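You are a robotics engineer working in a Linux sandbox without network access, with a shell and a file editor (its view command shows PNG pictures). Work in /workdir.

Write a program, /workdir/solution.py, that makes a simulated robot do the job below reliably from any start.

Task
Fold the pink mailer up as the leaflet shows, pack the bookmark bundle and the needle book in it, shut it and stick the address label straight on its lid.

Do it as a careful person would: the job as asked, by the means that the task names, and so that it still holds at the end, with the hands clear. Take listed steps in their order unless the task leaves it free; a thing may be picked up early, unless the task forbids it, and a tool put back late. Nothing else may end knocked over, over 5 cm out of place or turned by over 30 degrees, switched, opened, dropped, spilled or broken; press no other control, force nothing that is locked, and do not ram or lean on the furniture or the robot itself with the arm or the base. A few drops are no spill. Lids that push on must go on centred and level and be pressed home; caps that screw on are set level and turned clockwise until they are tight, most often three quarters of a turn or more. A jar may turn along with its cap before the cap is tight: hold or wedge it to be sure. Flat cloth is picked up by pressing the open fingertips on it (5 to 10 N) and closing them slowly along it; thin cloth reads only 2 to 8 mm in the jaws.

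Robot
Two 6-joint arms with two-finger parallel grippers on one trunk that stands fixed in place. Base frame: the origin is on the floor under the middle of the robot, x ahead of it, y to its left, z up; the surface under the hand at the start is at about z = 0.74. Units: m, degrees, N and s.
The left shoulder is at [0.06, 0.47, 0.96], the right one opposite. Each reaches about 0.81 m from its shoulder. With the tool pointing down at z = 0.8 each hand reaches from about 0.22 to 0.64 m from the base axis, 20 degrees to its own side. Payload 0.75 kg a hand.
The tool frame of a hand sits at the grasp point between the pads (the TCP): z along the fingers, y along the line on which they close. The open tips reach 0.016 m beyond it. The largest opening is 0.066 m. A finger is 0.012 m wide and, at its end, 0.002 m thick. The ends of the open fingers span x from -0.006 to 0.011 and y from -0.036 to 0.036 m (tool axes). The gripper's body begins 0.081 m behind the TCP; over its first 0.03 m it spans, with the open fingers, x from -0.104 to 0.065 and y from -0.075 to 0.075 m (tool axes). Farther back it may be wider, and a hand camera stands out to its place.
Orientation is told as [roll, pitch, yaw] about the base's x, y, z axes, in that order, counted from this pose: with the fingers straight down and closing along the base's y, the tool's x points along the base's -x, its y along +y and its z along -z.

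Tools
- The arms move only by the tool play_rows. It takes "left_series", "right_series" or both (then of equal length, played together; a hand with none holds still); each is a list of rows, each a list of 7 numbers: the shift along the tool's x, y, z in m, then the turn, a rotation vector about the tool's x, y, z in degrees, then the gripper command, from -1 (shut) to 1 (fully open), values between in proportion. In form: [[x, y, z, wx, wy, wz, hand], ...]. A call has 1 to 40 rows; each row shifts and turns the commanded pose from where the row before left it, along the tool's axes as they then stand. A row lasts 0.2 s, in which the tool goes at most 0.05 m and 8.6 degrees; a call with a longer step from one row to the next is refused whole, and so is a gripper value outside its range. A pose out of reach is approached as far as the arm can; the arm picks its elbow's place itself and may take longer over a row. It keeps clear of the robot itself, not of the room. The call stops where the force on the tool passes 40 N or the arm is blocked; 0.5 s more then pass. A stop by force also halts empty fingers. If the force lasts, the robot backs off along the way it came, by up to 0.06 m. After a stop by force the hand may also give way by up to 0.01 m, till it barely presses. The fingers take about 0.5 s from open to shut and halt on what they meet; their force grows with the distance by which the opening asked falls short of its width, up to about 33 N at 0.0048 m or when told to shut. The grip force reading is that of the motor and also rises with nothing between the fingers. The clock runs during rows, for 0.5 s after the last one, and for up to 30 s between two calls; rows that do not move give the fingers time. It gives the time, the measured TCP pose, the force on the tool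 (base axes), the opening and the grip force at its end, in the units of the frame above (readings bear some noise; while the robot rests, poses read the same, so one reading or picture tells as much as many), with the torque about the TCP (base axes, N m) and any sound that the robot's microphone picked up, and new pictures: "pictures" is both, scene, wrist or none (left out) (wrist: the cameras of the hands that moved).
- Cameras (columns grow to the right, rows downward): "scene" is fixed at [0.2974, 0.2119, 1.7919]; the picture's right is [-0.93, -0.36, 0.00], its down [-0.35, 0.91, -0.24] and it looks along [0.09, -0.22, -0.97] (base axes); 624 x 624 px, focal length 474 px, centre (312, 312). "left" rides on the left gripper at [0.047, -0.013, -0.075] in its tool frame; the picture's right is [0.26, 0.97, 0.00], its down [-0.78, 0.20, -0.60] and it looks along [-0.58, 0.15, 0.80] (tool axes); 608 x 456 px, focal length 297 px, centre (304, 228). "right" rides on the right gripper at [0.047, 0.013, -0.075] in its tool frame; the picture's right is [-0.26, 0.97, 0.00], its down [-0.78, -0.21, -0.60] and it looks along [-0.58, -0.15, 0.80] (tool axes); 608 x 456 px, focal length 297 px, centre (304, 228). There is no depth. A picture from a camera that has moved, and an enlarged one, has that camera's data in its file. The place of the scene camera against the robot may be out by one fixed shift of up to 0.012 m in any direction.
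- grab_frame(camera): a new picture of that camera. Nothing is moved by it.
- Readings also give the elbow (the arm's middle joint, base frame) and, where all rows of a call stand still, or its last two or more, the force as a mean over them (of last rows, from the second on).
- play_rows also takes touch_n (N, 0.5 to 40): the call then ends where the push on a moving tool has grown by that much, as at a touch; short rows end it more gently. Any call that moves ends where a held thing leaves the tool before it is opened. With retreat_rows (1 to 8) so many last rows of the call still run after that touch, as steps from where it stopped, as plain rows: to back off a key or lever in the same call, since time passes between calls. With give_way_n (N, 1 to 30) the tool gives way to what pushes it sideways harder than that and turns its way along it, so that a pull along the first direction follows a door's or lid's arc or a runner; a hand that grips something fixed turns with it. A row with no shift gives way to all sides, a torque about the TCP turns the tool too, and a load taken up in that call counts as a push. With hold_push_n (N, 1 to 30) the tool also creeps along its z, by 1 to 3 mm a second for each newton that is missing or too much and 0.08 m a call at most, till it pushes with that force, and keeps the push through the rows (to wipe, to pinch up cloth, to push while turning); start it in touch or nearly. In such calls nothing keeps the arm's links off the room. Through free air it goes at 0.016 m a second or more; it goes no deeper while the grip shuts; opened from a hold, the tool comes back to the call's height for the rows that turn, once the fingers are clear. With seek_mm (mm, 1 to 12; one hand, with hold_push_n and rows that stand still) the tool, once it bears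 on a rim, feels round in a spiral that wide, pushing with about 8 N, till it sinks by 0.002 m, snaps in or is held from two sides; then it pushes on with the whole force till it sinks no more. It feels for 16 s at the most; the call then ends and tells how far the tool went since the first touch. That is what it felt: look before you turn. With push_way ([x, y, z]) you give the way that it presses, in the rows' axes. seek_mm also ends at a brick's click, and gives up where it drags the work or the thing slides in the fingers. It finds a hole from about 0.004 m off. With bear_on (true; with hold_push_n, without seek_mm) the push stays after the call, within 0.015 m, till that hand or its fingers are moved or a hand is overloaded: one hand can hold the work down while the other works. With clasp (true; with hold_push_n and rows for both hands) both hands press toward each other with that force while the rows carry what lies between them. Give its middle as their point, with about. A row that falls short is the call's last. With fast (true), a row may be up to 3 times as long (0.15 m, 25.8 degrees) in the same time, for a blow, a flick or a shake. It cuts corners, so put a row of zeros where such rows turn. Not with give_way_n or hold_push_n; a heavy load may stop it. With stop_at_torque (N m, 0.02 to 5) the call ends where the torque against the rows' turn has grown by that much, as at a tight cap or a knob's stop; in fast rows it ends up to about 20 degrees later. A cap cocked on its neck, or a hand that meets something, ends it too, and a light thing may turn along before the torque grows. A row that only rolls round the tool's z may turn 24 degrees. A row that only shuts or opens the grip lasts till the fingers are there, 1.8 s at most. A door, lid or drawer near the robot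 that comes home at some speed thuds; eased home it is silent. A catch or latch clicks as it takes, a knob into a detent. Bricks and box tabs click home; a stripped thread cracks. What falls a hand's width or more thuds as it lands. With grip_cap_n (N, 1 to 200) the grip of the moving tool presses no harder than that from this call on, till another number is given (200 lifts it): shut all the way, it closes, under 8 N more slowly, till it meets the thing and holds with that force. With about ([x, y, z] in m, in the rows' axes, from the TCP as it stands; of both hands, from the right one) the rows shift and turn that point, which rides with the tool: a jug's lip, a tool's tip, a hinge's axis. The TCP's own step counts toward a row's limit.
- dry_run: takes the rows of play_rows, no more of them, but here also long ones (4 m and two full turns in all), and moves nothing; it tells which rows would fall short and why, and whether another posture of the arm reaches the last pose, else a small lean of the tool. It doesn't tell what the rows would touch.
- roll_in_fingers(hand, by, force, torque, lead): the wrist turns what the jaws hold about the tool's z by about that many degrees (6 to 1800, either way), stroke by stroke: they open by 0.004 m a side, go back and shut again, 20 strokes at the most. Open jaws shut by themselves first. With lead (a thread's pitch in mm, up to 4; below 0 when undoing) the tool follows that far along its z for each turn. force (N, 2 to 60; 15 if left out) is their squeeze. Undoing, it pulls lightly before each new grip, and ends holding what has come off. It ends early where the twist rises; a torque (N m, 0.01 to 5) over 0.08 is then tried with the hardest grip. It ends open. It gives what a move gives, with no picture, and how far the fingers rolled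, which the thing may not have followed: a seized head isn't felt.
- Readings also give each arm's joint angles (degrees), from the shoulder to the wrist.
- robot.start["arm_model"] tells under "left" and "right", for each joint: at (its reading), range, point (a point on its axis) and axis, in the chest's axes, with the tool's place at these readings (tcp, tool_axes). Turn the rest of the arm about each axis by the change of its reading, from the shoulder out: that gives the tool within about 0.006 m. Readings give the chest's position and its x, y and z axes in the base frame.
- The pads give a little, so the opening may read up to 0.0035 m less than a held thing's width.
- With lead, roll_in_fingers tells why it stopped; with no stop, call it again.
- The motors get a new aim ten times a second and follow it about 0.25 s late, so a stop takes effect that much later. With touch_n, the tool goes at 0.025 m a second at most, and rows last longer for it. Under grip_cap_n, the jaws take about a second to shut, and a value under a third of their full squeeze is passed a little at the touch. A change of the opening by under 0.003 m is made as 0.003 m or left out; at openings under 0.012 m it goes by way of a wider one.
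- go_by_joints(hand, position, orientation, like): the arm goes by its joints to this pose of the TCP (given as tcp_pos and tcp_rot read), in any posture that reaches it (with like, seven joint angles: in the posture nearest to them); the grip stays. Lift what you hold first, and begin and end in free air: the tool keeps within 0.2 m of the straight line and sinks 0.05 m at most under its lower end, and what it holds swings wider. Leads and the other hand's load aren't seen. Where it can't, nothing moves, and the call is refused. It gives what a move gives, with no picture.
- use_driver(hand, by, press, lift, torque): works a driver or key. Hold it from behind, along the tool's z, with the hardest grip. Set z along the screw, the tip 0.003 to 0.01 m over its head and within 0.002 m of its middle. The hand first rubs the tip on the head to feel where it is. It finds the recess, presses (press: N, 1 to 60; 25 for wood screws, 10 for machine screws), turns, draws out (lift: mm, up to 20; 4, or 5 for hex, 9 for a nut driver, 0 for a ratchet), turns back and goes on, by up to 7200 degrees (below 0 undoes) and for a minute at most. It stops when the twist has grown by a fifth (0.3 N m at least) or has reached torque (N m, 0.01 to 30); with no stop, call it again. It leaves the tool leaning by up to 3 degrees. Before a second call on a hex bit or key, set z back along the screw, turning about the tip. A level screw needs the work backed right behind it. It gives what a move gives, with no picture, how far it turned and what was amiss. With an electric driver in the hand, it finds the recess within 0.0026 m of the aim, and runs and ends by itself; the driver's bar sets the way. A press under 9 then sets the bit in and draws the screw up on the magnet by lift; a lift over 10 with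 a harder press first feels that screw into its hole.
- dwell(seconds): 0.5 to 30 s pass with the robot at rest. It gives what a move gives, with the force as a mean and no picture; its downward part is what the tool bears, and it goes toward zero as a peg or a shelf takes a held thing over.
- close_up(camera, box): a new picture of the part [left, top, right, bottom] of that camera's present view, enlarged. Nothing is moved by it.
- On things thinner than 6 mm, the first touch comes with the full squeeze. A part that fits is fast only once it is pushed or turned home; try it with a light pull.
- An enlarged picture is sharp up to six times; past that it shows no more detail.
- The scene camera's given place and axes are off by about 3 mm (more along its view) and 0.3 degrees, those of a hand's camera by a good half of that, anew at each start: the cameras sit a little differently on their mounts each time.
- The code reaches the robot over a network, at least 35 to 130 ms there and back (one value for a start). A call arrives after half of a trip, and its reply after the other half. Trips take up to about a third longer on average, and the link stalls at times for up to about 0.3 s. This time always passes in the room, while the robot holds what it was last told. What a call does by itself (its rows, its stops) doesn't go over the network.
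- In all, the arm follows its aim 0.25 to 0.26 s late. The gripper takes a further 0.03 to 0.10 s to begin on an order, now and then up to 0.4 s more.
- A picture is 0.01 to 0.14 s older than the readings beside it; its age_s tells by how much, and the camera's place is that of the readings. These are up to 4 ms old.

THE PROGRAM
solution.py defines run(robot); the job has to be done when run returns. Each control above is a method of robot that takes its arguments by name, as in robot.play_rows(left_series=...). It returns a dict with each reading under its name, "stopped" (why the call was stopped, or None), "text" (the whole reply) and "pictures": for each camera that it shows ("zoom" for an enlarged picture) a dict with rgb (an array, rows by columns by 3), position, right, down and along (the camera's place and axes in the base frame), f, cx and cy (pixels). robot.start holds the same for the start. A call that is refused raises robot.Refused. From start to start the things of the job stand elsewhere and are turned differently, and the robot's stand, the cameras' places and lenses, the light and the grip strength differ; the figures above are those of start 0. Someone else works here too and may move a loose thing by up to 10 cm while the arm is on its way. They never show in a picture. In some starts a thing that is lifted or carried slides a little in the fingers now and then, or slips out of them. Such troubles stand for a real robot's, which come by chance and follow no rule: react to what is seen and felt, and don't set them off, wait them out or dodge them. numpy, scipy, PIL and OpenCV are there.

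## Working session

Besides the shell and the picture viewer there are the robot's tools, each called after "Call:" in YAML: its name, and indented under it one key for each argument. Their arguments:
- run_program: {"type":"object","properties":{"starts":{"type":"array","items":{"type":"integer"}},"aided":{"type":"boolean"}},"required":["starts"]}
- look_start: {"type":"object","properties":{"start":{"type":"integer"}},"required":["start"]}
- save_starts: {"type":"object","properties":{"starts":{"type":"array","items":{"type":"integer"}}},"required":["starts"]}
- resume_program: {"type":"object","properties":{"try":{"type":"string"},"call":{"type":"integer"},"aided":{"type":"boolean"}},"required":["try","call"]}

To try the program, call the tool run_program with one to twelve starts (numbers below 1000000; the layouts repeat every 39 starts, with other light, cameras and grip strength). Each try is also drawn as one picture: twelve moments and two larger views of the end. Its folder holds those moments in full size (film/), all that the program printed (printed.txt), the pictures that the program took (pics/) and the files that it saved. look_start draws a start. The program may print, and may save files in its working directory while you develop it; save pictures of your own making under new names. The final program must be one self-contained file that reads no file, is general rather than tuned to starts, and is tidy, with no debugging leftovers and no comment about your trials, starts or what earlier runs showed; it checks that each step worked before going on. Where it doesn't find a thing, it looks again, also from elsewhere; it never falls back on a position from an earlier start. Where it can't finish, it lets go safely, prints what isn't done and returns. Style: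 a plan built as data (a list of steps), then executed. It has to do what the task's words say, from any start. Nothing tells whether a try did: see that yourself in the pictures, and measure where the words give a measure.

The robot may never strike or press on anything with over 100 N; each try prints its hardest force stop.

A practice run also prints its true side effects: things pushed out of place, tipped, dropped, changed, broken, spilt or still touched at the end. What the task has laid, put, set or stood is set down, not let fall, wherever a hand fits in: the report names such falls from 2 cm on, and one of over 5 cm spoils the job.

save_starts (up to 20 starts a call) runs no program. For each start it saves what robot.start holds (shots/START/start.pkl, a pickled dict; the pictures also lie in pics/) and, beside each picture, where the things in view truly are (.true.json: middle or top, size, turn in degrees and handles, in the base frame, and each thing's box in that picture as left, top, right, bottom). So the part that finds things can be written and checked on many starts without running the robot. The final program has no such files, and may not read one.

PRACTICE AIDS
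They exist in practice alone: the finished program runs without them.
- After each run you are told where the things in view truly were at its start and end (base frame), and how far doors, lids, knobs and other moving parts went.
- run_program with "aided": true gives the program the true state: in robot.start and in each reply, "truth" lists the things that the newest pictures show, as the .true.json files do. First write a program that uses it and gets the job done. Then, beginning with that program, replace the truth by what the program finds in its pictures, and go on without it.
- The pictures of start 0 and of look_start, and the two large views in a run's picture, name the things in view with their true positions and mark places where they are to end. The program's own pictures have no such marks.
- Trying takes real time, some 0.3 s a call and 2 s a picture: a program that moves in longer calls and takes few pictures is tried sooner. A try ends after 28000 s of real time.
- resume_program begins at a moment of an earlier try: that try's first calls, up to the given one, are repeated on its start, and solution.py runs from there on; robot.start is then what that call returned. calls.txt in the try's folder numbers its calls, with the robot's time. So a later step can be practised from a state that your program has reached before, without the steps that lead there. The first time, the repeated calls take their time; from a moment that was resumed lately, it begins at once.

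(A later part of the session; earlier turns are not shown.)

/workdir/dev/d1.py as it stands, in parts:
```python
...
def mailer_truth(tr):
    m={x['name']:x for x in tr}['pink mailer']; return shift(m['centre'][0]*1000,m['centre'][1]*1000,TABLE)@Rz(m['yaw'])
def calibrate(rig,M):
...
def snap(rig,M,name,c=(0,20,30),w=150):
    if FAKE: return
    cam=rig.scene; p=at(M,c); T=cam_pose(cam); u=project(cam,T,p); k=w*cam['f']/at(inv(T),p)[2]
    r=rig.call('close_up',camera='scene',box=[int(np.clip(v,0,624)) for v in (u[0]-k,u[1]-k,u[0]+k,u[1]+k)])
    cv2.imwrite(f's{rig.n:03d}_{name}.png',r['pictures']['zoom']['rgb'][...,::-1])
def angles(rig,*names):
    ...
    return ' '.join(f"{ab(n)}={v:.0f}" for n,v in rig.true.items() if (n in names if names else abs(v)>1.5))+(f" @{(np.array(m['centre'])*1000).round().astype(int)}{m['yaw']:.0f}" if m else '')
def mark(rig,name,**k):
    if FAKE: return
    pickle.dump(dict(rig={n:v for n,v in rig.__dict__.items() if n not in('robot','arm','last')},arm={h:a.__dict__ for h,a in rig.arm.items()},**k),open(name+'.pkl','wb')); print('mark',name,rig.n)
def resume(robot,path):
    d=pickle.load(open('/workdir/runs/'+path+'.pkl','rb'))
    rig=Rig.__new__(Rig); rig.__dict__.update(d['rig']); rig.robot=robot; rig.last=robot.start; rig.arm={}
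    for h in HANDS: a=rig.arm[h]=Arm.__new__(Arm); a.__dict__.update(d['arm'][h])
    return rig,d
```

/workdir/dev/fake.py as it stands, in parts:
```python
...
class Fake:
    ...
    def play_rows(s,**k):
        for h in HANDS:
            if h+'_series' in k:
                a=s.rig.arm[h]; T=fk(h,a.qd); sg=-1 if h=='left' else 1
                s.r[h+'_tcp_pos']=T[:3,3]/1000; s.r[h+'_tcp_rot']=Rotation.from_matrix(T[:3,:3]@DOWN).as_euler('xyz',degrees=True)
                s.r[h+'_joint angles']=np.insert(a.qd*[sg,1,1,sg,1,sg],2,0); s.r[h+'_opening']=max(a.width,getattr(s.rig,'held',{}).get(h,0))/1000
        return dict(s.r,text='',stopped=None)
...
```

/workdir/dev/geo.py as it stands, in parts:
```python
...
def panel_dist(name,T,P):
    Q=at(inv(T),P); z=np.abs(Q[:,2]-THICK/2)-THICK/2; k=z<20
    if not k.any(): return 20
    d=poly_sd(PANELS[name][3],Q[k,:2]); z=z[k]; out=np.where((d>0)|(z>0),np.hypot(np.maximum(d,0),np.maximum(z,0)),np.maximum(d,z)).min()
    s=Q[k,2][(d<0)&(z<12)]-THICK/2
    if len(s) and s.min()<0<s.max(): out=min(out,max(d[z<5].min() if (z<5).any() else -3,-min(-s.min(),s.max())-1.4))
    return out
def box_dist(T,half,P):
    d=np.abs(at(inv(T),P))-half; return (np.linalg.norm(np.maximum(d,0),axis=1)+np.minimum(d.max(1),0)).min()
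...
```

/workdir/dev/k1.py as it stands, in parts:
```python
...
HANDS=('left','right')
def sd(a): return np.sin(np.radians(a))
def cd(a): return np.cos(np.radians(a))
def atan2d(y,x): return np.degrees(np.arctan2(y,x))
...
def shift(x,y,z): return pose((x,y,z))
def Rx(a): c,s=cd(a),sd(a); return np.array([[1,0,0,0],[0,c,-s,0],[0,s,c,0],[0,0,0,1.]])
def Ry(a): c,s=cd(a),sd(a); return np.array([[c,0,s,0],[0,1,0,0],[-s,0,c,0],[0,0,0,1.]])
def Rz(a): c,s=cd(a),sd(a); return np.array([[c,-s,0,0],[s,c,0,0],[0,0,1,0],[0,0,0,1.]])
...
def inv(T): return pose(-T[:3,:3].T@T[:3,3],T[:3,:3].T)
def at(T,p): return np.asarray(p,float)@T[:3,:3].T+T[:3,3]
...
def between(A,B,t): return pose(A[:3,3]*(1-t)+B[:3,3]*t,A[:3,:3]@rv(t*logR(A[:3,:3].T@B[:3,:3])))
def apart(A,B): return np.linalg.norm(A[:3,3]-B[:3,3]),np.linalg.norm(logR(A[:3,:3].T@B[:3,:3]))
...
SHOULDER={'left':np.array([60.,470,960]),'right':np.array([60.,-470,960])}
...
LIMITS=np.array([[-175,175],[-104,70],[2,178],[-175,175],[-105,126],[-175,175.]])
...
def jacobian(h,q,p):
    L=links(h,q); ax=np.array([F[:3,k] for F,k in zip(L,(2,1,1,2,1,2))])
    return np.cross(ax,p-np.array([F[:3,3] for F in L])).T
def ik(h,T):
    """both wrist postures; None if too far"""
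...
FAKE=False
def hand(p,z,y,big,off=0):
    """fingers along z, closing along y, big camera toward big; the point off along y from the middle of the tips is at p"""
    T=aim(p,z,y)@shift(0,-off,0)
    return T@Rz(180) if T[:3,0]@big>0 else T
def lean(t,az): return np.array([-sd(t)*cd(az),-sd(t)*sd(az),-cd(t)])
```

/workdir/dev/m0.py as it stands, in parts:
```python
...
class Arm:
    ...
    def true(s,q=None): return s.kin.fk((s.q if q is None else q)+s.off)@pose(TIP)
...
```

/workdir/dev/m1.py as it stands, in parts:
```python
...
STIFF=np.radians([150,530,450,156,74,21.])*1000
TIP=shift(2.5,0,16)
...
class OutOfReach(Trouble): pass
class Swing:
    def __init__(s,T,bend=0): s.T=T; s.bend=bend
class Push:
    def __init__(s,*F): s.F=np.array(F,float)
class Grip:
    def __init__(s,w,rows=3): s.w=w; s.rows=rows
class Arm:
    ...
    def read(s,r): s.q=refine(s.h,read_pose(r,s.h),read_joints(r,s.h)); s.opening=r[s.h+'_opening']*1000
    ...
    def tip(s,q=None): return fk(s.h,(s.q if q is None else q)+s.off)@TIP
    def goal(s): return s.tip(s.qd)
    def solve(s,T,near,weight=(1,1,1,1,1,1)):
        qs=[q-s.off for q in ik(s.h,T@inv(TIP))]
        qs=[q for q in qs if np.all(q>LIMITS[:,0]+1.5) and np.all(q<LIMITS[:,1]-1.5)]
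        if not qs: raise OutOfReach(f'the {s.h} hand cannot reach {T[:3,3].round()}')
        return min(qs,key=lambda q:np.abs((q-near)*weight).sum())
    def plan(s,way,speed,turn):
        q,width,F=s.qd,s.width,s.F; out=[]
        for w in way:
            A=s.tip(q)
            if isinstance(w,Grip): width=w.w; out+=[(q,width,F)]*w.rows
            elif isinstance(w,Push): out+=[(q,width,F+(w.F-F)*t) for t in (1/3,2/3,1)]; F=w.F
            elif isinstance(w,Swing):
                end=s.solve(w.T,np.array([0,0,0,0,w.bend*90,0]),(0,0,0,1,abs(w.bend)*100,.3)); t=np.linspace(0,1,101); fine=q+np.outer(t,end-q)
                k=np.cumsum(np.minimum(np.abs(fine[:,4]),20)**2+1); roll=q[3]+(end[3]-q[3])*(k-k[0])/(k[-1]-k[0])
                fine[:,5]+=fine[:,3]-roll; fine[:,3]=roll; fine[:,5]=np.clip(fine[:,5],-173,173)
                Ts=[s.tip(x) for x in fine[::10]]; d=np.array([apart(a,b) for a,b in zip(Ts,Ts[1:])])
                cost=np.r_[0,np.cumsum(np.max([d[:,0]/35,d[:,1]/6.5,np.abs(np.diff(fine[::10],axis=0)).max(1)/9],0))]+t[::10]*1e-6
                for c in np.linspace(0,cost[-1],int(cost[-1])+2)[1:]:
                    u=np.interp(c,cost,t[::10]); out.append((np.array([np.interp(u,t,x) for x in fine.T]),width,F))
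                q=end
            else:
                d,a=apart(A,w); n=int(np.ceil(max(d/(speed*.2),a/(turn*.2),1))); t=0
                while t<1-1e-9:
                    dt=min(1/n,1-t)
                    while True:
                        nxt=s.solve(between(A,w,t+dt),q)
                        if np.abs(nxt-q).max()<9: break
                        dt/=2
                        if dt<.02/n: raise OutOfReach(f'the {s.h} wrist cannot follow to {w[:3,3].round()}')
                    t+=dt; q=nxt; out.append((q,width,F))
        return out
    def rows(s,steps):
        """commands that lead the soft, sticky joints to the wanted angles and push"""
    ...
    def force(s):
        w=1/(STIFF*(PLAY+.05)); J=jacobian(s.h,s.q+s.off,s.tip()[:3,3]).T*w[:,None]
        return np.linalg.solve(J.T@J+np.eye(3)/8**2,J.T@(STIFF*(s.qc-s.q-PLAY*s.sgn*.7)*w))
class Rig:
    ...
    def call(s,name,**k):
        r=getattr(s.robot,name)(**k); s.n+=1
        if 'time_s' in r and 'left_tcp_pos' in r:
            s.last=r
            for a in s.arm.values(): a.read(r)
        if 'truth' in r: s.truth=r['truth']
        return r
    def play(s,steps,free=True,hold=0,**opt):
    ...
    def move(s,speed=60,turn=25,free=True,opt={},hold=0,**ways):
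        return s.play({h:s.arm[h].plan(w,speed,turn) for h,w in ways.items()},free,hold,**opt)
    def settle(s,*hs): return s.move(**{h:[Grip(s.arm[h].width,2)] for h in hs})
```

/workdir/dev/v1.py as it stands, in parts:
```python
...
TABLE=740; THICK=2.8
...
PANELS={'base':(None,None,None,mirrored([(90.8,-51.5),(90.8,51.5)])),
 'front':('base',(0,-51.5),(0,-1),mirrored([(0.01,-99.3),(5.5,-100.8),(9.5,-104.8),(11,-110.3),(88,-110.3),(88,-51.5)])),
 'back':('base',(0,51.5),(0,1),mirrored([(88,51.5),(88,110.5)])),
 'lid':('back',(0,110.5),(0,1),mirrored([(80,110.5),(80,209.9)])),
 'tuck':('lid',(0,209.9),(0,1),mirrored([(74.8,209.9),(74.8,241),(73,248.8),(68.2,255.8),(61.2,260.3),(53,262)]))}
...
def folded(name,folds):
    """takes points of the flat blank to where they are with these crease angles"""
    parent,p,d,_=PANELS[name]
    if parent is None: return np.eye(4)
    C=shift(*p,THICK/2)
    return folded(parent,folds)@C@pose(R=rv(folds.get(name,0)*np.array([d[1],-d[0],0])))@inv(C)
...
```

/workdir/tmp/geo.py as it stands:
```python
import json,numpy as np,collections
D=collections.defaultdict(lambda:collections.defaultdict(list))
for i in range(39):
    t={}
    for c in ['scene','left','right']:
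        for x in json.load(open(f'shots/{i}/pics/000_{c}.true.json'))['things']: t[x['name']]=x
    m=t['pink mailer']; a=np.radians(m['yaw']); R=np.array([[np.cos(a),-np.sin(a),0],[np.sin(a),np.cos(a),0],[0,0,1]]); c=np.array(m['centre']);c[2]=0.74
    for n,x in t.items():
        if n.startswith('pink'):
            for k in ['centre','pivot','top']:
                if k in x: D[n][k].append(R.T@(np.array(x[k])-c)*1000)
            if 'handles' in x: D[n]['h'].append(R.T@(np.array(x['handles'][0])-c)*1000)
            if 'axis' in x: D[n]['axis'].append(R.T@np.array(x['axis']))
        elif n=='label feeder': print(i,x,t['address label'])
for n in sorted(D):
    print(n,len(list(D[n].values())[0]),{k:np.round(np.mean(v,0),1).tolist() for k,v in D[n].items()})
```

```bash
cd /workdir && python3 - <<'E'
s=open('dev/m1.py').read()
old=s[s.index("                d,a=apart(A,w); n="):s.index("        return out\n    def rows")]
new='''                w=w if isinstance(w,To) else To(w); F0,w0=F,width
                d,a=apart(A,w.T); n=int(np.ceil(max(d/(speed*.2),a/(turn*.2),1))); t=0
                while t<1-1e-9:
                    dt=min(1/n,1-t)
                    while True:
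                        nxt=s.solve(between(A,w.T,t+dt),q)
                        if np.abs(nxt-q).max()<9: break
                        dt/=2
                        if dt<.02/n: raise OutOfReach(f'the {s.h} wrist cannot follow to {w.T[:3,3].round()}')
                    t+=dt; q=nxt
                    if w.F is not None: F=F0*(1-t)+np.array(w.F)*t
                    if w.width is not None: width=w0*(1-t)+w.width*t
                    out.append((q,width,F))
'''
s=s.replace(old,new).replace("class Grip:","class To:\n    def __init__(s,T,F=None,width=None): s.T=T; s.F=F; s.width=width\nclass Grip:")
open('dev/m1.py','w').write(s)
E
cat > mk.sh <<'E'
cat dev/k1.py dev/m1.py dev/v1.py dev/d1.py dev/s1.py "$@" > solution.py
E
cat > dev/s1.py <<'E'
# ---------------------------------------------------------------- folding
SIDE={'left':-1,'right':1}; OTHER={'left':'right','right':'left'}
EX,EY,EZ=np.eye(3)
def posed(F,sg,p,z,y,big,off=0):
    m=np.array([sg,1,1]); return F@hand(m*p,m*z,m*y,m*big,off)
def up(T,dz): return shift(0,0,dz)@T
def back(T,d): return T@shift(0,0,-d)
def moment(length,angle): return .08*length*min(angle,.45*angle+4.4)
def press(rig,h,T,force=25,bend=0):
    """shut fingers come down on the card at T and stay there"""
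    rig.move(**{h:[Grip(0,1),Swing(up(T,70),bend),up(T,8)]},speed=100); rig.settle(h)
    rig.move(**{h:[T,Push(0,0,-force)]},speed=20,free=False)
def let_up(rig,h,*then):
    rig.move(**{h:[Push(0,0,0),up(rig.arm[h].goal(),25),*then]},speed=100,free=False)
def pry(rig,h,name,sg,edge,out,span,grip,angle,big):
    """one fingertip stands beside the crease, the other takes the cut edge and lifts it"""
    a=rig.arm[h]; out=np.array(out,float); inner=np.array([*edge,2.6])-span*out; w=min(66,span+5)
    P=lambda t,w:posed(rig.M,sg,inner,sd(t)*out-cd(t)*EZ,out,big,-w/2)
    rig.move(**{h:[Grip(w,1),Swing(up(P(-2,w),70)),up(P(-2,w),8)]},speed=100); rig.settle(h)
    rig.move(**{h:[P(-2,w),Push(0,0,-2*grip)]},speed=20,free=False); rig.held={h:span}
    rig.move(**{h:[Grip(0,9)]},free=False,opt=dict(grip_cap_n=grip)); w0=a.opening
    a.qd=a.solve(P(-2,w0),a.qd); rig.folds[name]=angle
    rig.move(**{h:[P(angle,w0)]},turn=15,free=False,hold=2); w1=a.opening; x=angles(rig,name); rig.held={}; rig.folds[name]=.55*(angle-8)
    rig.move(**{h:[Grip(66),Push(0,0,0),up(P(angle,w0),40)]},free=False,opt=dict(grip_cap_n=200))
    print('pry',name,round(w0,1),round(w1,1),x,angles(rig,name))
def wall_pose(rig,sg,wall,angle,X,r,Z,slope,phi,w,M=None):
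    """the pad that lies behind a wall: its tip at X, r from the crease and Z into the card"""
    v=EY*(1 if wall=='back' else -1); F=(rig.M if M is None else M)@folded(wall,{wall:angle})
    z=-cd(slope)*(cd(phi)*EX+sd(phi)*v)-sd(slope)*EZ
    return posed(F,sg,X*EX+(51.5+r)*v+Z*EZ,z,EZ,v+EX*-.3,-w/2)
def wall_force(rig,wall,angle,r,down=0):
    F=rig.M@folded(wall,{wall:angle}); v=EY*(1 if wall=='back' else -1)
    return F[:3,:3]@(EZ*moment(176,angle)/r-down*v)
E
cat > dev/e14.py <<'E'
def run(robot):
    rig=Rig(robot); M=rig.M=calibrate(rig,mailer_truth(robot.start['truth'])); rig.folds={}; mark(rig,'cal')
    h,o,sg='left','right',-1; A=lambda:angles(rig,'back','lid','L wing','L back ear')
    R0=shift(*M[:3,3])@Rz(-90)
    rig.tag='park'; rig.move(right=[Swing(posed(R0,1,(200,0,150),lean(20,0),EY,EX))])
    rig.tag='pry'; pry(rig,h,'L wing',sg,(129.1,170),EX,56,6,26,EY)
    W=lambda *k:wall_pose(rig,sg,'back',*k)
    rig.tag='near'; rig.move(left=[Swing(up(W(0,137,118,0,45,0,66),50))])
    rig.tag='hold'; press(rig,o,posed(shift(*at(M,(-20,22,3)))@Rz(-90),1,np.zeros(3),lean(30,0),EY,EX))
    rig.tag='under'; rig.move(left=[W(0,137,118,7,45,0,66)]); rig.settle(h); mark(rig,'hold')
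    for k in [(0,135,118,1,45,0,66),(0,122,118,1,45,0,66),(10,114,115,-2,35,0,66),(20,100,108,-2,24,0,66),(30,74,92,0,14,5,66),(45,68,72,0,4,20,40),(45,68,54,0,0,25,20)]:
        rig.tag='a%d'%k[0]; rig.folds={'back':k[0],'L wing':max(k[4] if k[0]>15 else 10,8)}
        rig.move(left=[To(W(*k),wall_force(rig,'back',k[0],k[2])+[0,0,1e-3],k[-1])],speed=40,free=False); print(k[:3],A())
    snap(rig,M,'a45',(-60,100,30),130); mark(rig,'a45')
E
sh mk.sh dev/e14.py; python3 dev/fake.py 24 -v -q
```

```text
   park 15 r[ 43  21  94  18  53 123]
   pry 12 l[-26  48  73  -2  58 -36]
   pry 2 l[-26  48  73  -2  58 -36]
   pry 5 l[-26  49  73  -2  57 -36]
   pry 9 l[-26  49  73  -2  57 -36]
   pry 12 l[-34  67  37  18  95 -47]
   pry 10 l[-34  64  36  18  99 -45]
   near 14 l[-10  36  97 -62  49  23]Traceback (most recent call last):
  File "/workdir/dev/fake.py", line 38, in <module>
    f=Fake(int(sys.argv[1])); G['run'](f); print('rows',f.rows)
                              ~~~~~~~~^^^
  File "<string>", line 317, in run
  File "<string>", line 286, in press
  File "<string>", line 170, in move
  File "<string>", line 119, in plan
  File "<string>", line 96, in solve
OutOfReach: the right hand cannot reach [398. 125. 751.]
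```

```bash
cd /workdir && cat > dev/e14.py <<'E'
def run(robot):
    rig=Rig(robot); M=rig.M=calibrate(rig,mailer_truth(robot.start['truth'])); rig.folds={}; mark(rig,'cal')
    h,o,sg='right','left',1; A=lambda:angles(rig,'back','lid','R wing','R back ear')
    R0=shift(*M[:3,3])@Rz(-90)
    rig.tag='park'; rig.move(left=[Swing(posed(R0,-sg,(200,0,150),lean(20,30),EY,EX))])
    rig.tag='pry'; pry(rig,h,'R wing',sg,(129.1,170),EX,56,6,26,EY)
    W=lambda *k:wall_pose(rig,sg,'back',*k)
    rig.tag='near'; rig.move(right=[Swing(up(W(0,137,118,0,45,0,66),50))])
    rig.tag='hold'; press(rig,o,posed(shift(*at(M,(20,22,3)))@Rz(-90),-sg,np.zeros(3),lean(25,20),EY,EX))
    rig.tag='under'; rig.move(right=[W(0,137,118,7,45,0,66)]); rig.settle(h); mark(rig,'hold')
    for k in [(0,135,118,1,45,0,66),(0,122,118,1,45,0,66),(10,114,115,-2,35,0,66),(20,100,108,-2,24,0,66),(30,74,92,0,14,5,66),(45,68,72,0,4,20,40),(45,68,54,0,0,25,20)]:
        rig.tag='a%d'%k[0]; rig.folds={'back':k[0],'R wing':max(k[4] if k[0]>15 else 10,8)}
        rig.move(right=[To(W(*k),wall_force(rig,'back',k[0],k[2])+[0,0,1e-3],k[-1])],speed=40,free=False); print(k[:3],A())
    snap(rig,M,'a45',(60,100,30),130); mark(rig,'a45')
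E
sh mk.sh dev/e14.py; python3 dev/fake.py 24 -v -q
```

```text
   park 14 l[-16  10 110 -21  66 -95]Traceback (most recent call last):
  File "/workdir/dev/fake.py", line 38, in <module>
    f=Fake(int(sys.argv[1])); G['run'](f); print('rows',f.rows)
                              ~~~~~~~~^^^
  File "<string>", line 314, in run
  File "<string>", line 294, in pry
  File "<string>", line 170, in move
  File "<string>", line 105, in plan
  File "<string>", line 96, in solve
OutOfReach: the right hand cannot reach [567.  32. 812.]
```

```bash
cd /workdir && cat > dev/e15.py <<'E'
def run(robot):
    rig=Rig(robot); M=rig.M=calibrate(rig,mailer_truth(robot.start['truth'])); rig.folds={}; mark(rig,'cal')
    h,o,sg='left','right',-1; a=rig.arm[h]
    def A(): angles(rig,'front'); D=inv(M)@rig.trueM; return at(inv(M),a.tip()[:3,3]).round(1),D[:2,3].round(),round(atan2d(D[1,0],D[0,0])),(M[:3,:3].T@a.force()).round(1)
    rig.move(right=[Swing(posed(M,1,(300,-50,150),lean(20,30),EY,EX))])
    P=lambda X,Y:posed(M,sg,(X,Y,3),lean(10,20),EY,EX)
    press(rig,h,P(0,0),10); print(A())
    for X in(-20,-40):
        rig.move(left=[P(X,0)],speed=20,free=False); print(A())
    rig.move(left=[Push(0,0,-20)],free=False)
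    for X in(-20,0,20):
        rig.move(left=[P(X,0)],speed=20,free=False); print(A())
    let_up(rig,h,P(0,0)@shift(0,0,-50)); print(A())
E
sh mk.sh dev/e15.py; python3 dev/fake.py 24 2>&1 | tail -3
```

```text
  File "<string>", line 315, in run
  File "<string>", line 312, in A
AttributeError: 'Rig' object has no attribute 'trueM'. Did you mean: 'truth'?
```

Call:
run_program:
  starts: [24]
  aided: true

```text
start 24: the program ran to its end; ended at 34 s after 22 calls; force stops 0; side effects: none; picture: runs/027_start24/film.png
truly, at the start (base frame, m): pink mailer middle [0.38, 0.101, 0.741], turned -79.0 degrees; bookmark bundle middle [0.538, 0.422, 0.753], turned -84.0 degrees; pink mailer inside top [0.384, 0.102, 0.743], turned -79.0 degrees; needle book middle [0.433, 0.414, 0.753], turned -90.0 degrees; address label middle [0.429, -0.276, 0.815], turned -107.0 degrees; pink mailer right front ear middle [0.322, -0.022, 0.741], turned to -0.0 degrees (shut 90.0, open 0.0); pink mailer right outer wall middle [0.402, -0.017, 0.741], turned to -0.0 degrees (shut 90.0, open 0.0); pink mailer front wall middle [0.301, 0.086, 0.741], turned to 0.0 degrees (shut 90.0, open 0.0); pink mailer right wall top middle [0.409, -0.05, 0.741], turned to -0.0 degrees (shut 90.0, open 0.0); pink mailer right inner wall middle [0.414, -0.081, 0.741], turned to -0.0 degrees (shut 90.0, open 0.0); white order tray middle [0.483, 0.418, 0.746], turned -86.0 degrees; pink mailer left lid wing middle [0.519, 0.23, 0.741], turned to 0.0 degrees (shut 90.0, open 0.0); pink mailer left back ear middle [0.437, 0.224, 0.741], turned to 0.0 degrees (shut 90.0, open 0.0); pink mailer left inner wall middle [0.345, 0.283, 0.741], turned to -0.0 degrees (shut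 90.0, open 0.0); pink mailer right back ear middle [0.479, 0.008, 0.741], turned to 0.0 degrees (shut 90.0, open 0.0); pink mailer left wall top middle [0.351, 0.252, 0.741], turned to -0.0 degrees (shut 90.0, open 0.0)
truly, at the end (base frame, m): pink mailer middle [0.375, 0.108, 0.742], turned -80.0 degrees; bookmark bundle middle [0.538, 0.422, 0.753], turned -84.0 degrees; pink mailer inside top [0.378, 0.109, 0.743], turned -80.0 degrees; needle book middle [0.433, 0.415, 0.753], turned -90.0 degrees; address label middle [0.429, -0.276, 0.815], turned -107.0 degrees; pink mailer back wall middle [0.454, 0.123, 0.742], turned to -0.0 degrees (shut 90.0, open 0.0); pink mailer front wall middle [0.295, 0.094, 0.742], turned to 0.1 degrees (shut 90.0, open 0.0); pink mailer left outer wall middle [0.353, 0.227, 0.742], turned to 0.1 degrees (shut 90.0, open 0.0); pink mailer left back ear middle [0.433, 0.231, 0.742], turned to 0.0 degrees (shut 90.0, open 0.0); pink mailer right outer wall middle [0.396, -0.01, 0.742], turned to 0.0 degrees (shut 90.0, open 0.0); pink mailer left front ear middle [0.276, 0.202, 0.742], turned to 0.0 degrees (shut 90.0, open 0.0); pink mailer right front ear middle [0.316, -0.014, 0.742], turned to 0.0 degrees (shut 90.0, open 0.0); pink mailer left wall top middle [0.347, 0.259, 0.742], turned to 0.0 degrees (shut 90.0, open 0.0); pink mailer lid middle [0.532, 0.137, 0.742], turned to -0.0 degrees (shut 90.0, open 0.0); pink mailer right wall top middle [0.402, -0.043, 0.742], turned to 0.0 degrees (shut 90.0, open 0.0); label feeder middle [0.475, -0.29, 0.777], turned -107.0 degrees
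truly, parts that move: pink mailer right front ear turns from 90 (shut) to 0 (open) degrees: -0 at the start, -0 to -0 on the way, 0 at the end; pink mailer right outer wall turns from 90 (shut) to 0 (open) degrees: -0 at the start, -0 to -0 on the way, 0 at the end; pink mailer front wall turns from 90 (shut) to 0 (open) degrees: 0 at the start, 0 to 0.1 on the way, 0.1 at the end; pink mailer right wall top turns from 90 (shut) to 0 (open) degrees: -0 at the start, -0 to -0 on the way, 0 at the end; pink mailer right inner wall turns from 90 (shut) to 0 (open) degrees: -0 at the start, -0 to -0 on the way, -0 at the end; pink mailer left lid wing turns from 90 (shut) to 0 (open) degrees: 0 at the start, 0 to 0 on the way, 0 at the end; pink mailer left back ear turns from 90 (shut) to 0 (open) degrees: 0 at the start, 0 to 0 on the way, 0 at the end; pink mailer left inner wall turns from 90 (shut) to 0 (open) degrees: -0 at the start, -0 to -0 on the way, -0 at the end
mark cal 4
(array([0.1, 1.1, 4.2]), array([ 1., -2.]), 0, array([ 0.5, -0.5, -5.6]))
(array([14.5,  5.7,  4. ]), array([14.,  3.]), 0, array([ 4.7, -2.3, -6. ]))
(array([34.3,  8.6,  3.9]), array([32.,  6.]), 1, array([ 4. , -3.8, -5.3]))
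(array([21.6,  0.4,  4.1]), array([22., -1.]), 0, array([ 0.1,  0.5, -7.8]))
(array([ 3. , -4.5,  4.3]), array([ 8., -5.]), 0, array([-0.8,  3.2, -8.7]))
(array([-14. ,  -5.7,   4. ]), array([-6., -5.]), -1, array([ -3.7,   3.9, -12.5]))
(array([-8.7,  4.2, 47. ]), array([-7., -5.]), -1, array([ 0.6, -0.8,  4.6]))
```

```bash
cd /workdir && cat > tmp/lib.py <<'E'
import sys,os
os.system('cat dev/k1.py dev/m1.py dev/v1.py dev/d1.py dev/s1.py > tmp/all.py')
import json,glob,pickle
exec(open('tmp/all.py').read()); exec(open('dev/geo.py').read())
def truth_of(n):
    t={}
    for f in glob.glob(f'shots/{n%39}/pics/*.true.json'):
        d=json.load(open(f)); t.update({x['name']:x for x in (d if isinstance(d,list) else d['things'])})
    return list(t.values())
def sol(h,T):
    qs=[q for q in ik(h,T@inv(TIP)) if np.all(q>LIMITS[:,0]+3) and np.all(q<LIMITS[:,1]-3)]
    return min(qs,key=lambda q:abs(q[3])) if qs else None
def reach(h,T): return np.linalg.norm(at(T,(0,0,-216))-SHOULDER[h])
E
cat > tmp/r.py <<'E'
exec(open('tmp/lib.py').read())
for n in range(39):
    M=mailer_truth(truth_of(n)); o=[]
    for h in HANDS:
        sg=SIDE[h]
        for l in (0,15,25):
            P=lambda t:posed(M,sg,(73,168,2.6),(Ry(-t)@Rx(l))[:3,:3]@-EZ,Ry(-t)[:3,:3]@EX,EY,-28)
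            o.append(int(max(reach(h,P(0)),reach(h,P(26)))))
    if min(o[0],o[3])>570: print(n,M[:2,3],round(atan2d(M[1,0],M[0,0])),o)
E
python3 tmp/r.py
```

```text
0 [357. -19.] -114 [715, 664, 631, 588, 563, 546]
1 [324.   1.] -99 [653, 609, 580, 615, 582, 560]
2 [287. -28.] -96 [646, 606, 580, 576, 542, 519]
3 [345. -40.] -106 [711, 664, 633, 585, 554, 533]
5 [324. -48.] -97 [687, 646, 618, 586, 549, 525]
6 [338.   9.] -82 [621, 586, 562, 668, 624, 596]
7 [341. -89.] -82 [695, 664, 643, 601, 553, 522]
8 [382. -66.] -112 [764, 714, 682, 584, 553, 533]
9 [325. -47.] -73 [629, 604, 588, 633, 585, 553]
11 [300. -16.] -98 [649, 607, 580, 589, 556, 534]
13 [332. -12.] -103 [676, 630, 600, 602, 571, 550]
14 [363. -47.] -75 [660, 632, 613, 657, 607, 575]
15 [355.  21.] -85 [631, 593, 568, 682, 640, 612]
16 [374.  -1.] -63 [605, 583, 568, 714, 661, 627]
17 [367.  27.] -118 [691, 638, 603, 615, 595, 582]
18 [384. -12.] -114 [727, 675, 641, 613, 587, 569]
19 [271.  55.] -99 [578, 534, 506, 622, 594, 576]
20 [366.  15.] -72 [613, 583, 563, 709, 660, 627]
24 [380. 101.] -79 [588, 548, 521, 771, 727, 698]
25 [267.  12.] -87 [582, 547, 525, 614, 577, 553]
27 [321.   7.] -106 [659, 612, 581, 600, 572, 554]
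31 [379.  10.] -90 [667, 625, 598, 681, 640, 613]
32 [362.  46.] -95 [640, 595, 565, 684, 648, 624]
35 [302.  72.] -119 [616, 563, 529, 599, 588, 580]
37 [285. -29.] -83 [615, 584, 564, 603, 560, 533]
38 [347.  43.] -109 [654, 604, 571, 636, 611, 595]
```

```bash
cd /workdir && python3 - <<'E'
s=open('dev/s1.py').read()
s=s.replace("def pry(rig,h,name,sg,edge,out,span,grip,angle,big):","def pry(rig,h,name,sg,edge,out,span,grip,angle,big,side=0):")
s=s.replace("P=lambda t,w:posed(rig.M,sg,inner,sd(t)*out-cd(t)*EZ,out,big,-w/2)","P=lambda t,w:posed(rig.M,sg,inner,(sd(t)*out-cd(t)*EZ)*cd(side)+sd(side)*big,cd(t)*out+sd(t)*EZ,big,-w/2)@shift(-5.8*(side>0),0,0)")
s=s.replace("def up(T,dz)","def stand(p,sg,tilt,az,roll):\n    \"\"\"shut fingers on p, leaning toward az (0: their own side, 90: the lid), the big camera turned by roll from the upper side toward the lid\"\"\"\n    z=lean(tilt,az); top=np.array([-cd(tilt)*cd(az),-cd(tilt)*sd(az),sd(tilt)]); big=cd(roll)*top+sd(roll)*np.array([-sd(az),cd(az),0])\n    return posed(shift(*p)@Rz(-90),sg,np.zeros(3),z,np.cross(z,big),big)\ndef up(T,dz)")
open('dev/s1.py','w').write(s)
E
cat > dev/e14.py <<'E'
def run(robot):
    rig,_=resume(robot,'027_start24/cal') if not FAKE else (Rig(robot),0)
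    if FAKE: rig.M=mailer_truth(robot.start['truth'])
    M=rig.M; rig.folds={}
    h,o,sg='left','right',-1; A=lambda:angles(rig,'back','lid','L wing','L back ear')
    rig.tag='park'; rig.move(right=[Swing(stand(at(M,(200,0,150)),1,30,20,180))])
    rig.tag='pry'; pry(rig,h,'L wing',sg,(129.1,170),EX,56,6,26,EY,28)
    W=lambda *k:wall_pose(rig,sg,'back',*k)
    rig.tag='near'; rig.move(left=[Swing(up(W(0,137,118,0,45,0,66),50))])
    rig.tag='hold'; press(rig,o,stand(at(M,(20,0,3)),1,45,0,-45))
    rig.tag='under'; rig.move(left=[W(0,137,118,7,45,0,66)]); rig.settle(h); mark(rig,'hold')
    for k in [(0,135,118,1,45,0,66),(0,122,118,1,45,0,66),(10,114,115,-2,35,0,66),(20,100,108,-2,24,0,66),(30,74,92,0,14,5,66),(45,68,72,0,4,20,50),(55,68,54,0,0,25,20)]:
        rig.tag='a%d'%k[0]; rig.folds={'back':k[0],'L wing':max(k[4] if k[0]>15 else 10,8)}
        rig.move(left=[To(W(*k),wall_force(rig,'back',k[0],k[2])+[0,0,1e-3],k[-1])],speed=40,free=False); print(k[:3],A())
    snap(rig,M,'a45',(-60,100,30),130); mark(rig,'a45')
E
sh mk.sh dev/e14.py; python3 dev/fake.py 24 -v -q
```

```text
   park 12 r[34 30 82 33 64 91]
   pry 12 l[-33  39  96  39  29 -77]
   pry 2 l[-33  39  96  39  29 -77]
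   pry 5 l[-33  40  96  41  28 -78]
   pry 9 l[-33  40  96  41  28 -78]
   pry 12 l[-41  52  73  42  64 -68]
   pry 10 l[-41  47  73  41  67 -64]
   near 15 l[-10  36  97 -62  49  23]
   hold 38 r[  51   54   74   64   30 -135]
   hold 2 r[  51   54   74   64   30 -135]
   hold 5 r[  51   55   74   65   29 -136] r.tip+/base:-4
   under 4 l[-10  41  96 -66  46  30] r.tip+/base:-4
   under 2 l[-10  41  96 -66  46  30] r.tip+/base:-4
   a0 1 l[-10  42  96 -67  46  30] r.tip+/base:-4
   a0 2 l[-11  43  95 -67  45  29] r.tip+/base:-4
   a10 6 l[-10  40 104 -89  47  57] r.tip+/base:-4
   a20 4 l[ -10   41  110 -105   56   81] r.tip+/base:-4
   a30 5 l[ -12   43  111 -107   66   95] l.fing+/L wing:-1 r.tip+/base:-4
   a45 5 l[-12  44 105 -91  70 102] l.fing+/lid:-0 l.fing+/L wing:-0 r.tip+/base:-4
   a55 3 l[-12  46 104 -87  68 110] l.fing+/back:0 l.fing+/lid:0 l.fing+/L back ear:1 l.fing+/L wing:1 r.tip+/base:-4
rows 154
```

```bash
cd /workdir && python3 - <<'E'
s=open('dev/s1.py').read()
s=s.replace("    return posed(shift(*p)@Rz(-90),sg,np.zeros(3),z,np.cross(z,big),big)\n","    T=posed(shift(*p)@Rz(-90),sg,np.zeros(3),z,np.cross(z,big),big)\n    return up(T,np.abs(T[2,:2])@[5.8,2.2])\n")
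open('dev/s1.py','w').write(s)
E
sh mk.sh dev/e14.py; python3 dev/fake.py 24 | tail -4
```

```text
   a30 5 l l.fing+/L wing:-1
   a45 5 l l.fing+/lid:-0 l.fing+/L wing:-0
   a55 3 l l.fing+/back:0 l.fing+/lid:0 l.fing+/L back ear:1 l.fing+/L wing:1
rows 155
```

Call:
resume_program:
  try: "027_start24"
  call: 4
  aided: true

```text
start 24: the program ran to its end; ended at 61 s after 30 calls; force stops 0; side effects: order box is still touched; order box lid is still touched; order box left dust is still touched; picture: runs/028_start24/film.png
truly, at the start (base frame, m): pink mailer middle [0.38, 0.101, 0.741], turned -79.0 degrees; bookmark bundle middle [0.538, 0.422, 0.753], turned -84.0 degrees; pink mailer inside top [0.384, 0.102, 0.743], turned -79.0 degrees; needle book middle [0.433, 0.414, 0.753], turned -90.0 degrees; address label middle [0.429, -0.276, 0.815], turned -107.0 degrees; pink mailer right front ear middle [0.322, -0.022, 0.741], turned to -0.0 degrees (shut 90.0, open 0.0); pink mailer right outer wall middle [0.402, -0.017, 0.741], turned to -0.0 degrees (shut 90.0, open 0.0); pink mailer front wall middle [0.301, 0.086, 0.741], turned to 0.0 degrees (shut 90.0, open 0.0); pink mailer right wall top middle [0.409, -0.05, 0.741], turned to -0.0 degrees (shut 90.0, open 0.0); pink mailer right inner wall middle [0.414, -0.081, 0.741], turned to -0.0 degrees (shut 90.0, open 0.0); white order tray middle [0.483, 0.418, 0.746], turned -86.0 degrees; pink mailer left lid wing middle [0.519, 0.23, 0.741], turned to 0.0 degrees (shut 90.0, open 0.0); pink mailer left back ear middle [0.437, 0.224, 0.741], turned to 0.0 degrees (shut 90.0, open 0.0); pink mailer left inner wall middle [0.345, 0.283, 0.741], turned to -0.0 degrees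 (shut 90.0, open 0.0); pink mailer right back ear middle [0.479, 0.008, 0.741], turned to 0.0 degrees (shut 90.0, open 0.0); pink mailer left wall top middle [0.351, 0.252, 0.741], turned to -0.0 degrees (shut 90.0, open 0.0)
truly, at the end (base frame, m): pink mailer middle [0.378, 0.097, 0.741], turned -78.0 degrees; bookmark bundle middle [0.538, 0.422, 0.753], turned -84.0 degrees; pink mailer inside top [0.382, 0.098, 0.743], turned -78.0 degrees; needle book middle [0.433, 0.414, 0.753], turned -90.0 degrees; address label middle [0.429, -0.276, 0.815], turned -107.0 degrees; pink mailer left lid wing middle [0.476, 0.22, 0.825], turned to 12.6 degrees (shut 90.0, open 0.0); pink mailer left back ear middle [0.425, 0.219, 0.762], turned to 0.2 degrees (shut 90.0, open 0.0); pink mailer back wall middle [0.448, 0.112, 0.763], turned to 45.6 degrees (shut 90.0, open 0.0); pink mailer front wall middle [0.299, 0.08, 0.742], turned to 0.0 degrees (shut 90.0, open 0.0); pink mailer right outer wall middle [0.402, -0.021, 0.742], turned to 0.0 degrees (shut 90.0, open 0.0); pink mailer lid middle [0.5, 0.122, 0.822], turned to 5.0 degrees (shut 90.0, open 0.0); pink mailer right back ear middle [0.47, 0.004, 0.762], turned to 0.0 degrees (shut 90.0, open 0.0); pink mailer right front ear middle [0.322, -0.027, 0.742], turned to 0.0 degrees (shut 90.0, open 0.0); pink mailer left outer wall middle [0.353, 0.215, 0.741], turned to 0.0 degrees (shut 90.0, open 0.0); pink mailer right wall top middle [0.409, -0.053, 0.742], turned to -0.0 degrees (shut 90.0, open 0.0); pink mailer left wall top middle [0.347, 0.247, 0.742], turned to -0.0 degrees (shut 90.0, open 0.0)
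truly, parts that move: pink mailer right front ear turns from 90 (shut) to 0 (open) degrees: -0 at the start, -0 to -0 on the way, 0 at the end; pink mailer right outer wall turns from 90 (shut) to 0 (open) degrees: -0 at the start, -0 to -0 on the way, 0 at the end; pink mailer front wall turns from 90 (shut) to 0 (open) degrees: 0 at the start, 0 to 0 on the way, 0 at the end; pink mailer right wall top turns from 90 (shut) to 0 (open) degrees: -0 at the start, -0 to -0 on the way, -0 at the end; pink mailer right inner wall turns from 90 (shut) to 0 (open) degrees: -0 at the start, -0 to -0 on the way, -0 at the end; pink mailer left lid wing turns from 90 (shut) to 0 (open) degrees: 0 at the start, 0 to 29.2 on the way, 12.6 at the end; pink mailer left back ear turns from 90 (shut) to 0 (open) degrees: 0 at the start, 0 to 0.2 on the way, 0.2 at the end; pink mailer left inner wall turns from 90 (shut) to 0 (open) degrees: -0 at the start, -0 to -0 on the way, -0 at the end
pry L wing 52.8 47.9 LW=29 @[380 103 742]-79 LW=10 @[381 100 742]-79
mark hold 19
(0, 135, 118) back=0 lid=0 LBE=0 LW=8 @[378  97 741]-78
(0, 122, 118) back=0 lid=-0 LBE=0 LW=8 @[378  97 741]-78
(10, 114, 115) back=3 lid=1 LBE=0 LW=19 @[378  97 741]-78
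(20, 100, 108) back=10 lid=5 LBE=0 LW=26 @[378  97 741]-78
(30, 74, 92) back=23 lid=8 LBE=0 LW=15 @[378  97 741]-78
(45, 68, 72) back=36 lid=7 LBE=0 LW=13 @[378  97 741]-78
(55, 68, 54) back=46 lid=5 LBE=0 LW=13 @[378  97 741]-78
mark a45 34
```

View /workdir/runs/028_start24/s034_a45.png

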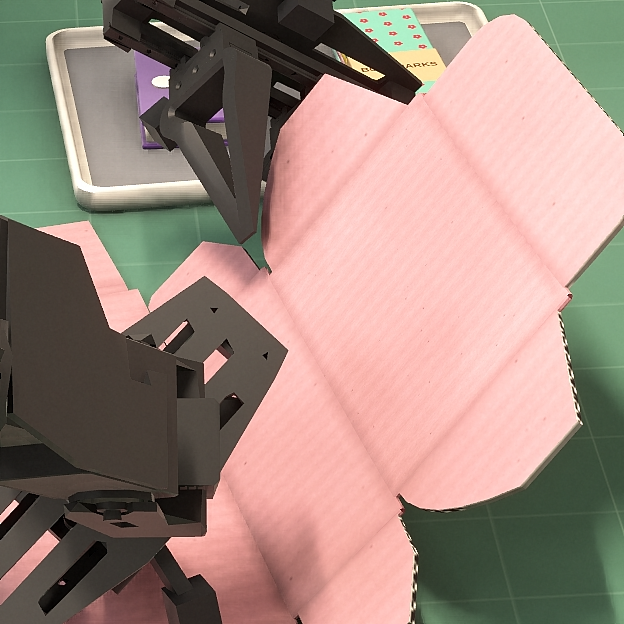

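```bash
cd /workdir && python3 - <<'E'
s=open('dev/d1.py').read()
s=s[:s.index("def mark(")]+'''def mark(rig,name,**k):
    pickle.dump(dict(rig={n:v for n,v in rig.__dict__.items() if n not in('robot','arm','last')},arm={h:a.__dict__ for h,a in rig.arm.items()},**k),open(('tmp/' if FAKE else '')+name+'.pkl','wb')); print('mark',name,rig.n)
def resume(robot,path):
    d=pickle.load(open('/workdir/runs/'+path+'.pkl','rb'))
    rig=Rig.__new__(Rig); rig.__dict__.update(d['rig']); rig.robot=robot; rig.last=robot.start; rig.arm={}
    for h in HANDS: a=rig.arm[h]=Arm.__new__(Arm); a.__dict__.update(d['arm'][h])
    if FAKE:
        robot.rig=rig; robot.folds=dict(rig.folds); robot.M=rig.M; robot.play_rows(left_series=0,right_series=0)
    return rig,d
def true_M(rig):
    if not FAKE:
        angles(rig,'back'); D=inv(rig.M)@rig.trueM; return D[:2,3].round(),round(atan2d(D[1,0],D[0,0]))
'''
open('dev/d1.py','w').write(s)
E
cat >> dev/s1.py <<'E'
def lag(a,n):
    """the push along n that the arm lacks to be where it should"""
    J=n@jacobian(a.h,a.q+a.off,a.tip()[:3,3]); return n@(a.goal()-a.tip())[:3,3]/(J@(J/STIFF))
def wall_angle(rig,h,wall,w):
    p=at(inv(rig.M),rig.arm[h].tip()[:3,3]); y=abs(p[1]) if (p[1]>0)==(wall=='back') else -abs(p[1])
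    return atan2d(p[2]-1.4,y-51.5)+np.degrees((1.4-w/2)/np.hypot(p[2],y-51.5))
E
cat > dev/e16.py <<'E'
def run(robot):
    rig,_=resume(robot,'028_start24/a45'); h,o,sg='left','right',-1; a=rig.arm[h]; A=lambda:angles(rig,'back','lid','L wing','L back ear')
    if not FAKE: angles(rig,'back'); rig.M=rig.trueM
    W=lambda *k,**kw:wall_pose(rig,sg,'back',*k,**kw); extra=0
    def go(angle,down,slope=0,phi=28,r=55,w=2.8,fix=True):
        nonlocal extra
        n=(rig.M@folded('back',{'back':angle}))[:3,2]; rig.folds['back']=angle; rig.tag='go%d'%angle
        rig.move(left=[To(W(angle,68,r,0,slope,phi,w),wall_force(rig,'back',angle,r,down)+extra*n)],speed=40,turn=15,free=False)
        if fix: extra=np.clip(extra+.8*lag(a,n),-3,10)
        print(angle,round(wall_angle(rig,h,'back',w)),round(extra,1),A(),(rig.M[:3,:3].T@a.force()).round(),round(a.opening,1))
    rig.folds={'back':55,'L wing':3}
    go(58,0,w=20); go(60,0,w=20); rig.held={h:2.8}
    rig.move(left=[To(W(60,68,55,0,0,28,2.8),None,4),Grip(0,5)],speed=10,free=False); print(a.opening,A())
    M0,M1=rig.M,shift(380,40,TABLE)@Rz(-90); n=10; T0={k:rig.arm[k].goal() for k in HANDS}; T1={h:M1@inv(M0)@T0[h],o:stand(at(M1,(20,0,3)),1,45,-10,-45)}
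    rig.M=M1; rig.tag='slide'
    rig.play({k:[x for t in np.linspace(0,1,16)[1:] for x in [(rig.arm[k].solve(between(T0[k],T1[k],t),rig.arm[k].qd),rig.arm[k].width,rig.arm[k].F*(.6 if k==o else 1))]] for k in HANDS},free=False)
    rig.move(right=[Push(0,0,-25)],free=False)
    print('slid',true_M(rig),A())
    if not FAKE: rig.M=rig.trueM
    go(75,0); go(90,8); go(102,18); mark(rig,'a102')
    rig.tag='off'; let_up(rig,o,stand(at(rig.M,(180,-60,130)),1,45,-10,-45)); print(A())
    go(115,16); go(125,12); go(133,10); go(133,10); snap(rig,rig.M,'a133',(-40,0,50),170); mark(rig,'a133')
    rig.call('dwell',seconds=30); print(A())
    for t in (120,105,90,82):
        rig.folds['back']=t; rig.tag='back%d'%t
        rig.move(left=[To(W(t,68,55,0,0,28,2.8),wall_force(rig,'back',t,55,12)-(rig.M@folded('back',{'back':t}))[:3,2]*(moment(176,t)-14*(t-82))/55)],speed=40,turn=15,free=False); print(t,A())
    rig.tag='out'; T=W(82,68,55,1.4,0,28,0); rig.move(left=[To(T,(0,0,0)),Grip(40),back(T,100)],free=False); print(A()); mark(rig,'backdone')
E
sh mk.sh dev/e16.py; python3 dev/fake.py 24 -v -q
```

```text
   go58 2 l[-11  44 105 -88  67 113]
   go60 1 l[-11  43 106 -89  66 115]
   go60 10 l[-11  44 104 -88  66 114] l.tip-/lid:-5 l.tip-/L wing:-4 l.fing-/lid:-2 l.fing-/L wing:-11
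   slide 15 l[-19  53  83 -81  70 101] r[  50   46   94   89   24 -158] l.fing-/lid:-1 l.fing-/L wing:-11
   slide 3 r[  50   46   94   89   24 -158] l.fing-/lid:0 l.fing-/L wing:-9
   go75 5 l[-21  46  94 -86  61 120] l.fing-/lid:0 l.fing-/L wing:-14
   go90 5 l[-23  41 105 -97  54 143] l.fing-/L wing:-14 r.rail/lid:-6 r.rail/R wing:1 r.cam/R back ear:4
   go102 4 l[ -25   39  112 -109   51  164] l.fing-/L wing:-11 r.rail/lid:-14 r.rail/R wing:-12 r.cam/back:3 r.cam/R back ear:-7 r.cam/R wing:1
   off 15 r[  38    7  131   78   31 -155] l.fing-/L wing:-10 r.rail/lid:-14 r.rail/tuck:-10 r.rail/R wing:-14 r.cam/back:3 r.cam/lid:4 r.cam/R back ear:-7 r.cam/R wing:-13Traceback (most recent call last):
  File "/workdir/dev/fake.py", line 38, in <module>
    f=Fake(int(sys.argv[1])); G['run'](f); print('rows',f.rows)
                              ~~~~~~~~^^^
  File "<string>", line 345, in run
  File "<string>", line 331, in go
  File "<string>", line 170, in move
  File "<string>", line 122, in plan
OutOfReach: the left wrist cannot follow to [408. 108. 791.]
```

```bash
cd /workdir && cat >> tmp/lib.py <<'E'
M0=shift(380,0,TABLE)@Rz(-90)
def cloud(w):
    P=[(FP+[0,max(w,0)/2,0])*[1,s,1] for s in(-1,1)]; P=np.vstack(P); k=P[:,2]>-11
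    return P[k],P[~k][::2],np.vstack(list(BODY.values()))
def clear(T,w,foldsets,M=M0,others=(),skip=(),detail=False):
    """least room of fingers (x2) and body"""
    tip,fing,body=[at(T,P) for P in cloud(w)]; o={'table':body[:,2].min()-TABLE,'robot':box_dist(shift(-140,0,825),np.array([300,700,35]),body)-10}
    for f in foldsets:
        for n in PANELS:
            F=folded(n,f)
            if n in skip or abs(F[2,2]-1)<1e-6: continue
            F=M@F; o[n]=min(o.get(n,99),panel_dist(n,F,body)); o['f.'+n]=min(o.get('f.'+n,99),2*panel_dist(n,F,fing))
    for tree in others: o['hand']=min(o.get('hand',99),tree.query(np.vstack([fing,body]))[0].min()-12)
    k=min(o,key=o.get)
    return {k:round(v) for k,v in o.items() if v<15} if detail else (o[k],k)
def tree_of(T,w): return cKDTree(at(T,np.vstack(cloud(w))))
def arm_ok(h,T,ys=(-45,15,70),xs=(0,)):
    r=99; br=[]
    for y in ys:
      for x in xs:
        qs=ik(h,shift(x,y,0)@T@inv(TIP))
        if not qs: return -1,0
        br.append([min((q-LIMITS[:,0]).min(),(LIMITS[:,1]-q).min(),abs(q[4])-10,(q[2]-30)/2) for q in qs])
    m=np.min(br,0); return m.max(),(1,-1)[m.argmax()]
E
cat > tmp/h1.py <<'E'
exec(open('tmp/lib.py').read())
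class R: M=M0
oth=[tree_of(wall_pose(R,-1,'back',a,68,55,0,0,28,2.8),2.8) for a in(60,100)]
res=[]
for X,Y in[(0,-10),(0,-25),(40,-15)]:
  for tilt in(25,35,45,55):
    for az in(0,-15,-30,-45,-60,-75):
      for roll in range(-180,180,30):
        T=stand(at(M0,(X,Y,3)),1,tilt,az,roll); m,b=arm_ok('right',T)
        if m<3: continue
        c=clear(T,0,[{'back':102}],others=oth); res.append((round(c[0]),c[1],X,Y,tilt,az,roll,round(m),b))
for r in sorted(res,reverse=True)[:25]: print(r)
E
time python3 tmp/h1.py
```

```text
(20, 'back', 40, -15, 35, -75, 150, 17, 1)
(20, 'back', 40, -15, 35, -75, 120, 17, 1)
(20, 'back', 40, -15, 35, -75, -90, 17, 1)
(20, 'back', 0, -10, 35, -75, 150, 14, 1)
(20, 'back', 0, -10, 35, -75, -120, 13, 1)
(20, 'back', 0, -25, 45, -75, 0, 14, 1)
(20, 'back', 0, -25, 35, -60, 150, 9, 1)
(20, 'back', 0, -25, 35, -60, 120, 9, -1)
(20, 'back', 0, -25, 35, -60, 90, 9, -1)
(20, 'back', 0, -25, 35, -60, -30, 9, 1)
(20, 'back', 0, -25, 35, -60, -60, 9, 1)
(20, 'back', 0, -25, 35, -60, -90, 9, 1)
(20, 'back', 0, -25, 35, -75, 120, 15, 1)
(20, 'back', 0, -25, 35, -75, 90, 14, -1)
(20, 'back', 0, -25, 35, -75, -60, 14, 1)
(20, 'back', 0, -25, 35, -75, -90, 14, 1)
(20, 'back', 0, -25, 25, -75, 150, 13, 1)
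(20, 'back', 0, -25, 25, -75, -120, 12, 1)
(19, 'robot', 40, -15, 35, -75, -120, 17, 1)
(19, 'lid', 40, -15, 35, -75, 90, 16, -1)
(19, 'lid', 40, -15, 35, -75, -60, 17, 1)
(19, 'lid', 0, -10, 35, -60, -180, 8, 1)
(19, 'lid', 0, -25, 25, -60, -180, 14, 1)
(18, 'tuck', 0, -25, 45, -60, 0, 15, 1)
(18, 'robot', 40, -15, 35, -60, -180, 6, 1)
real	0m4.038s
user	0m4.177s
sys	0m0.054s
```

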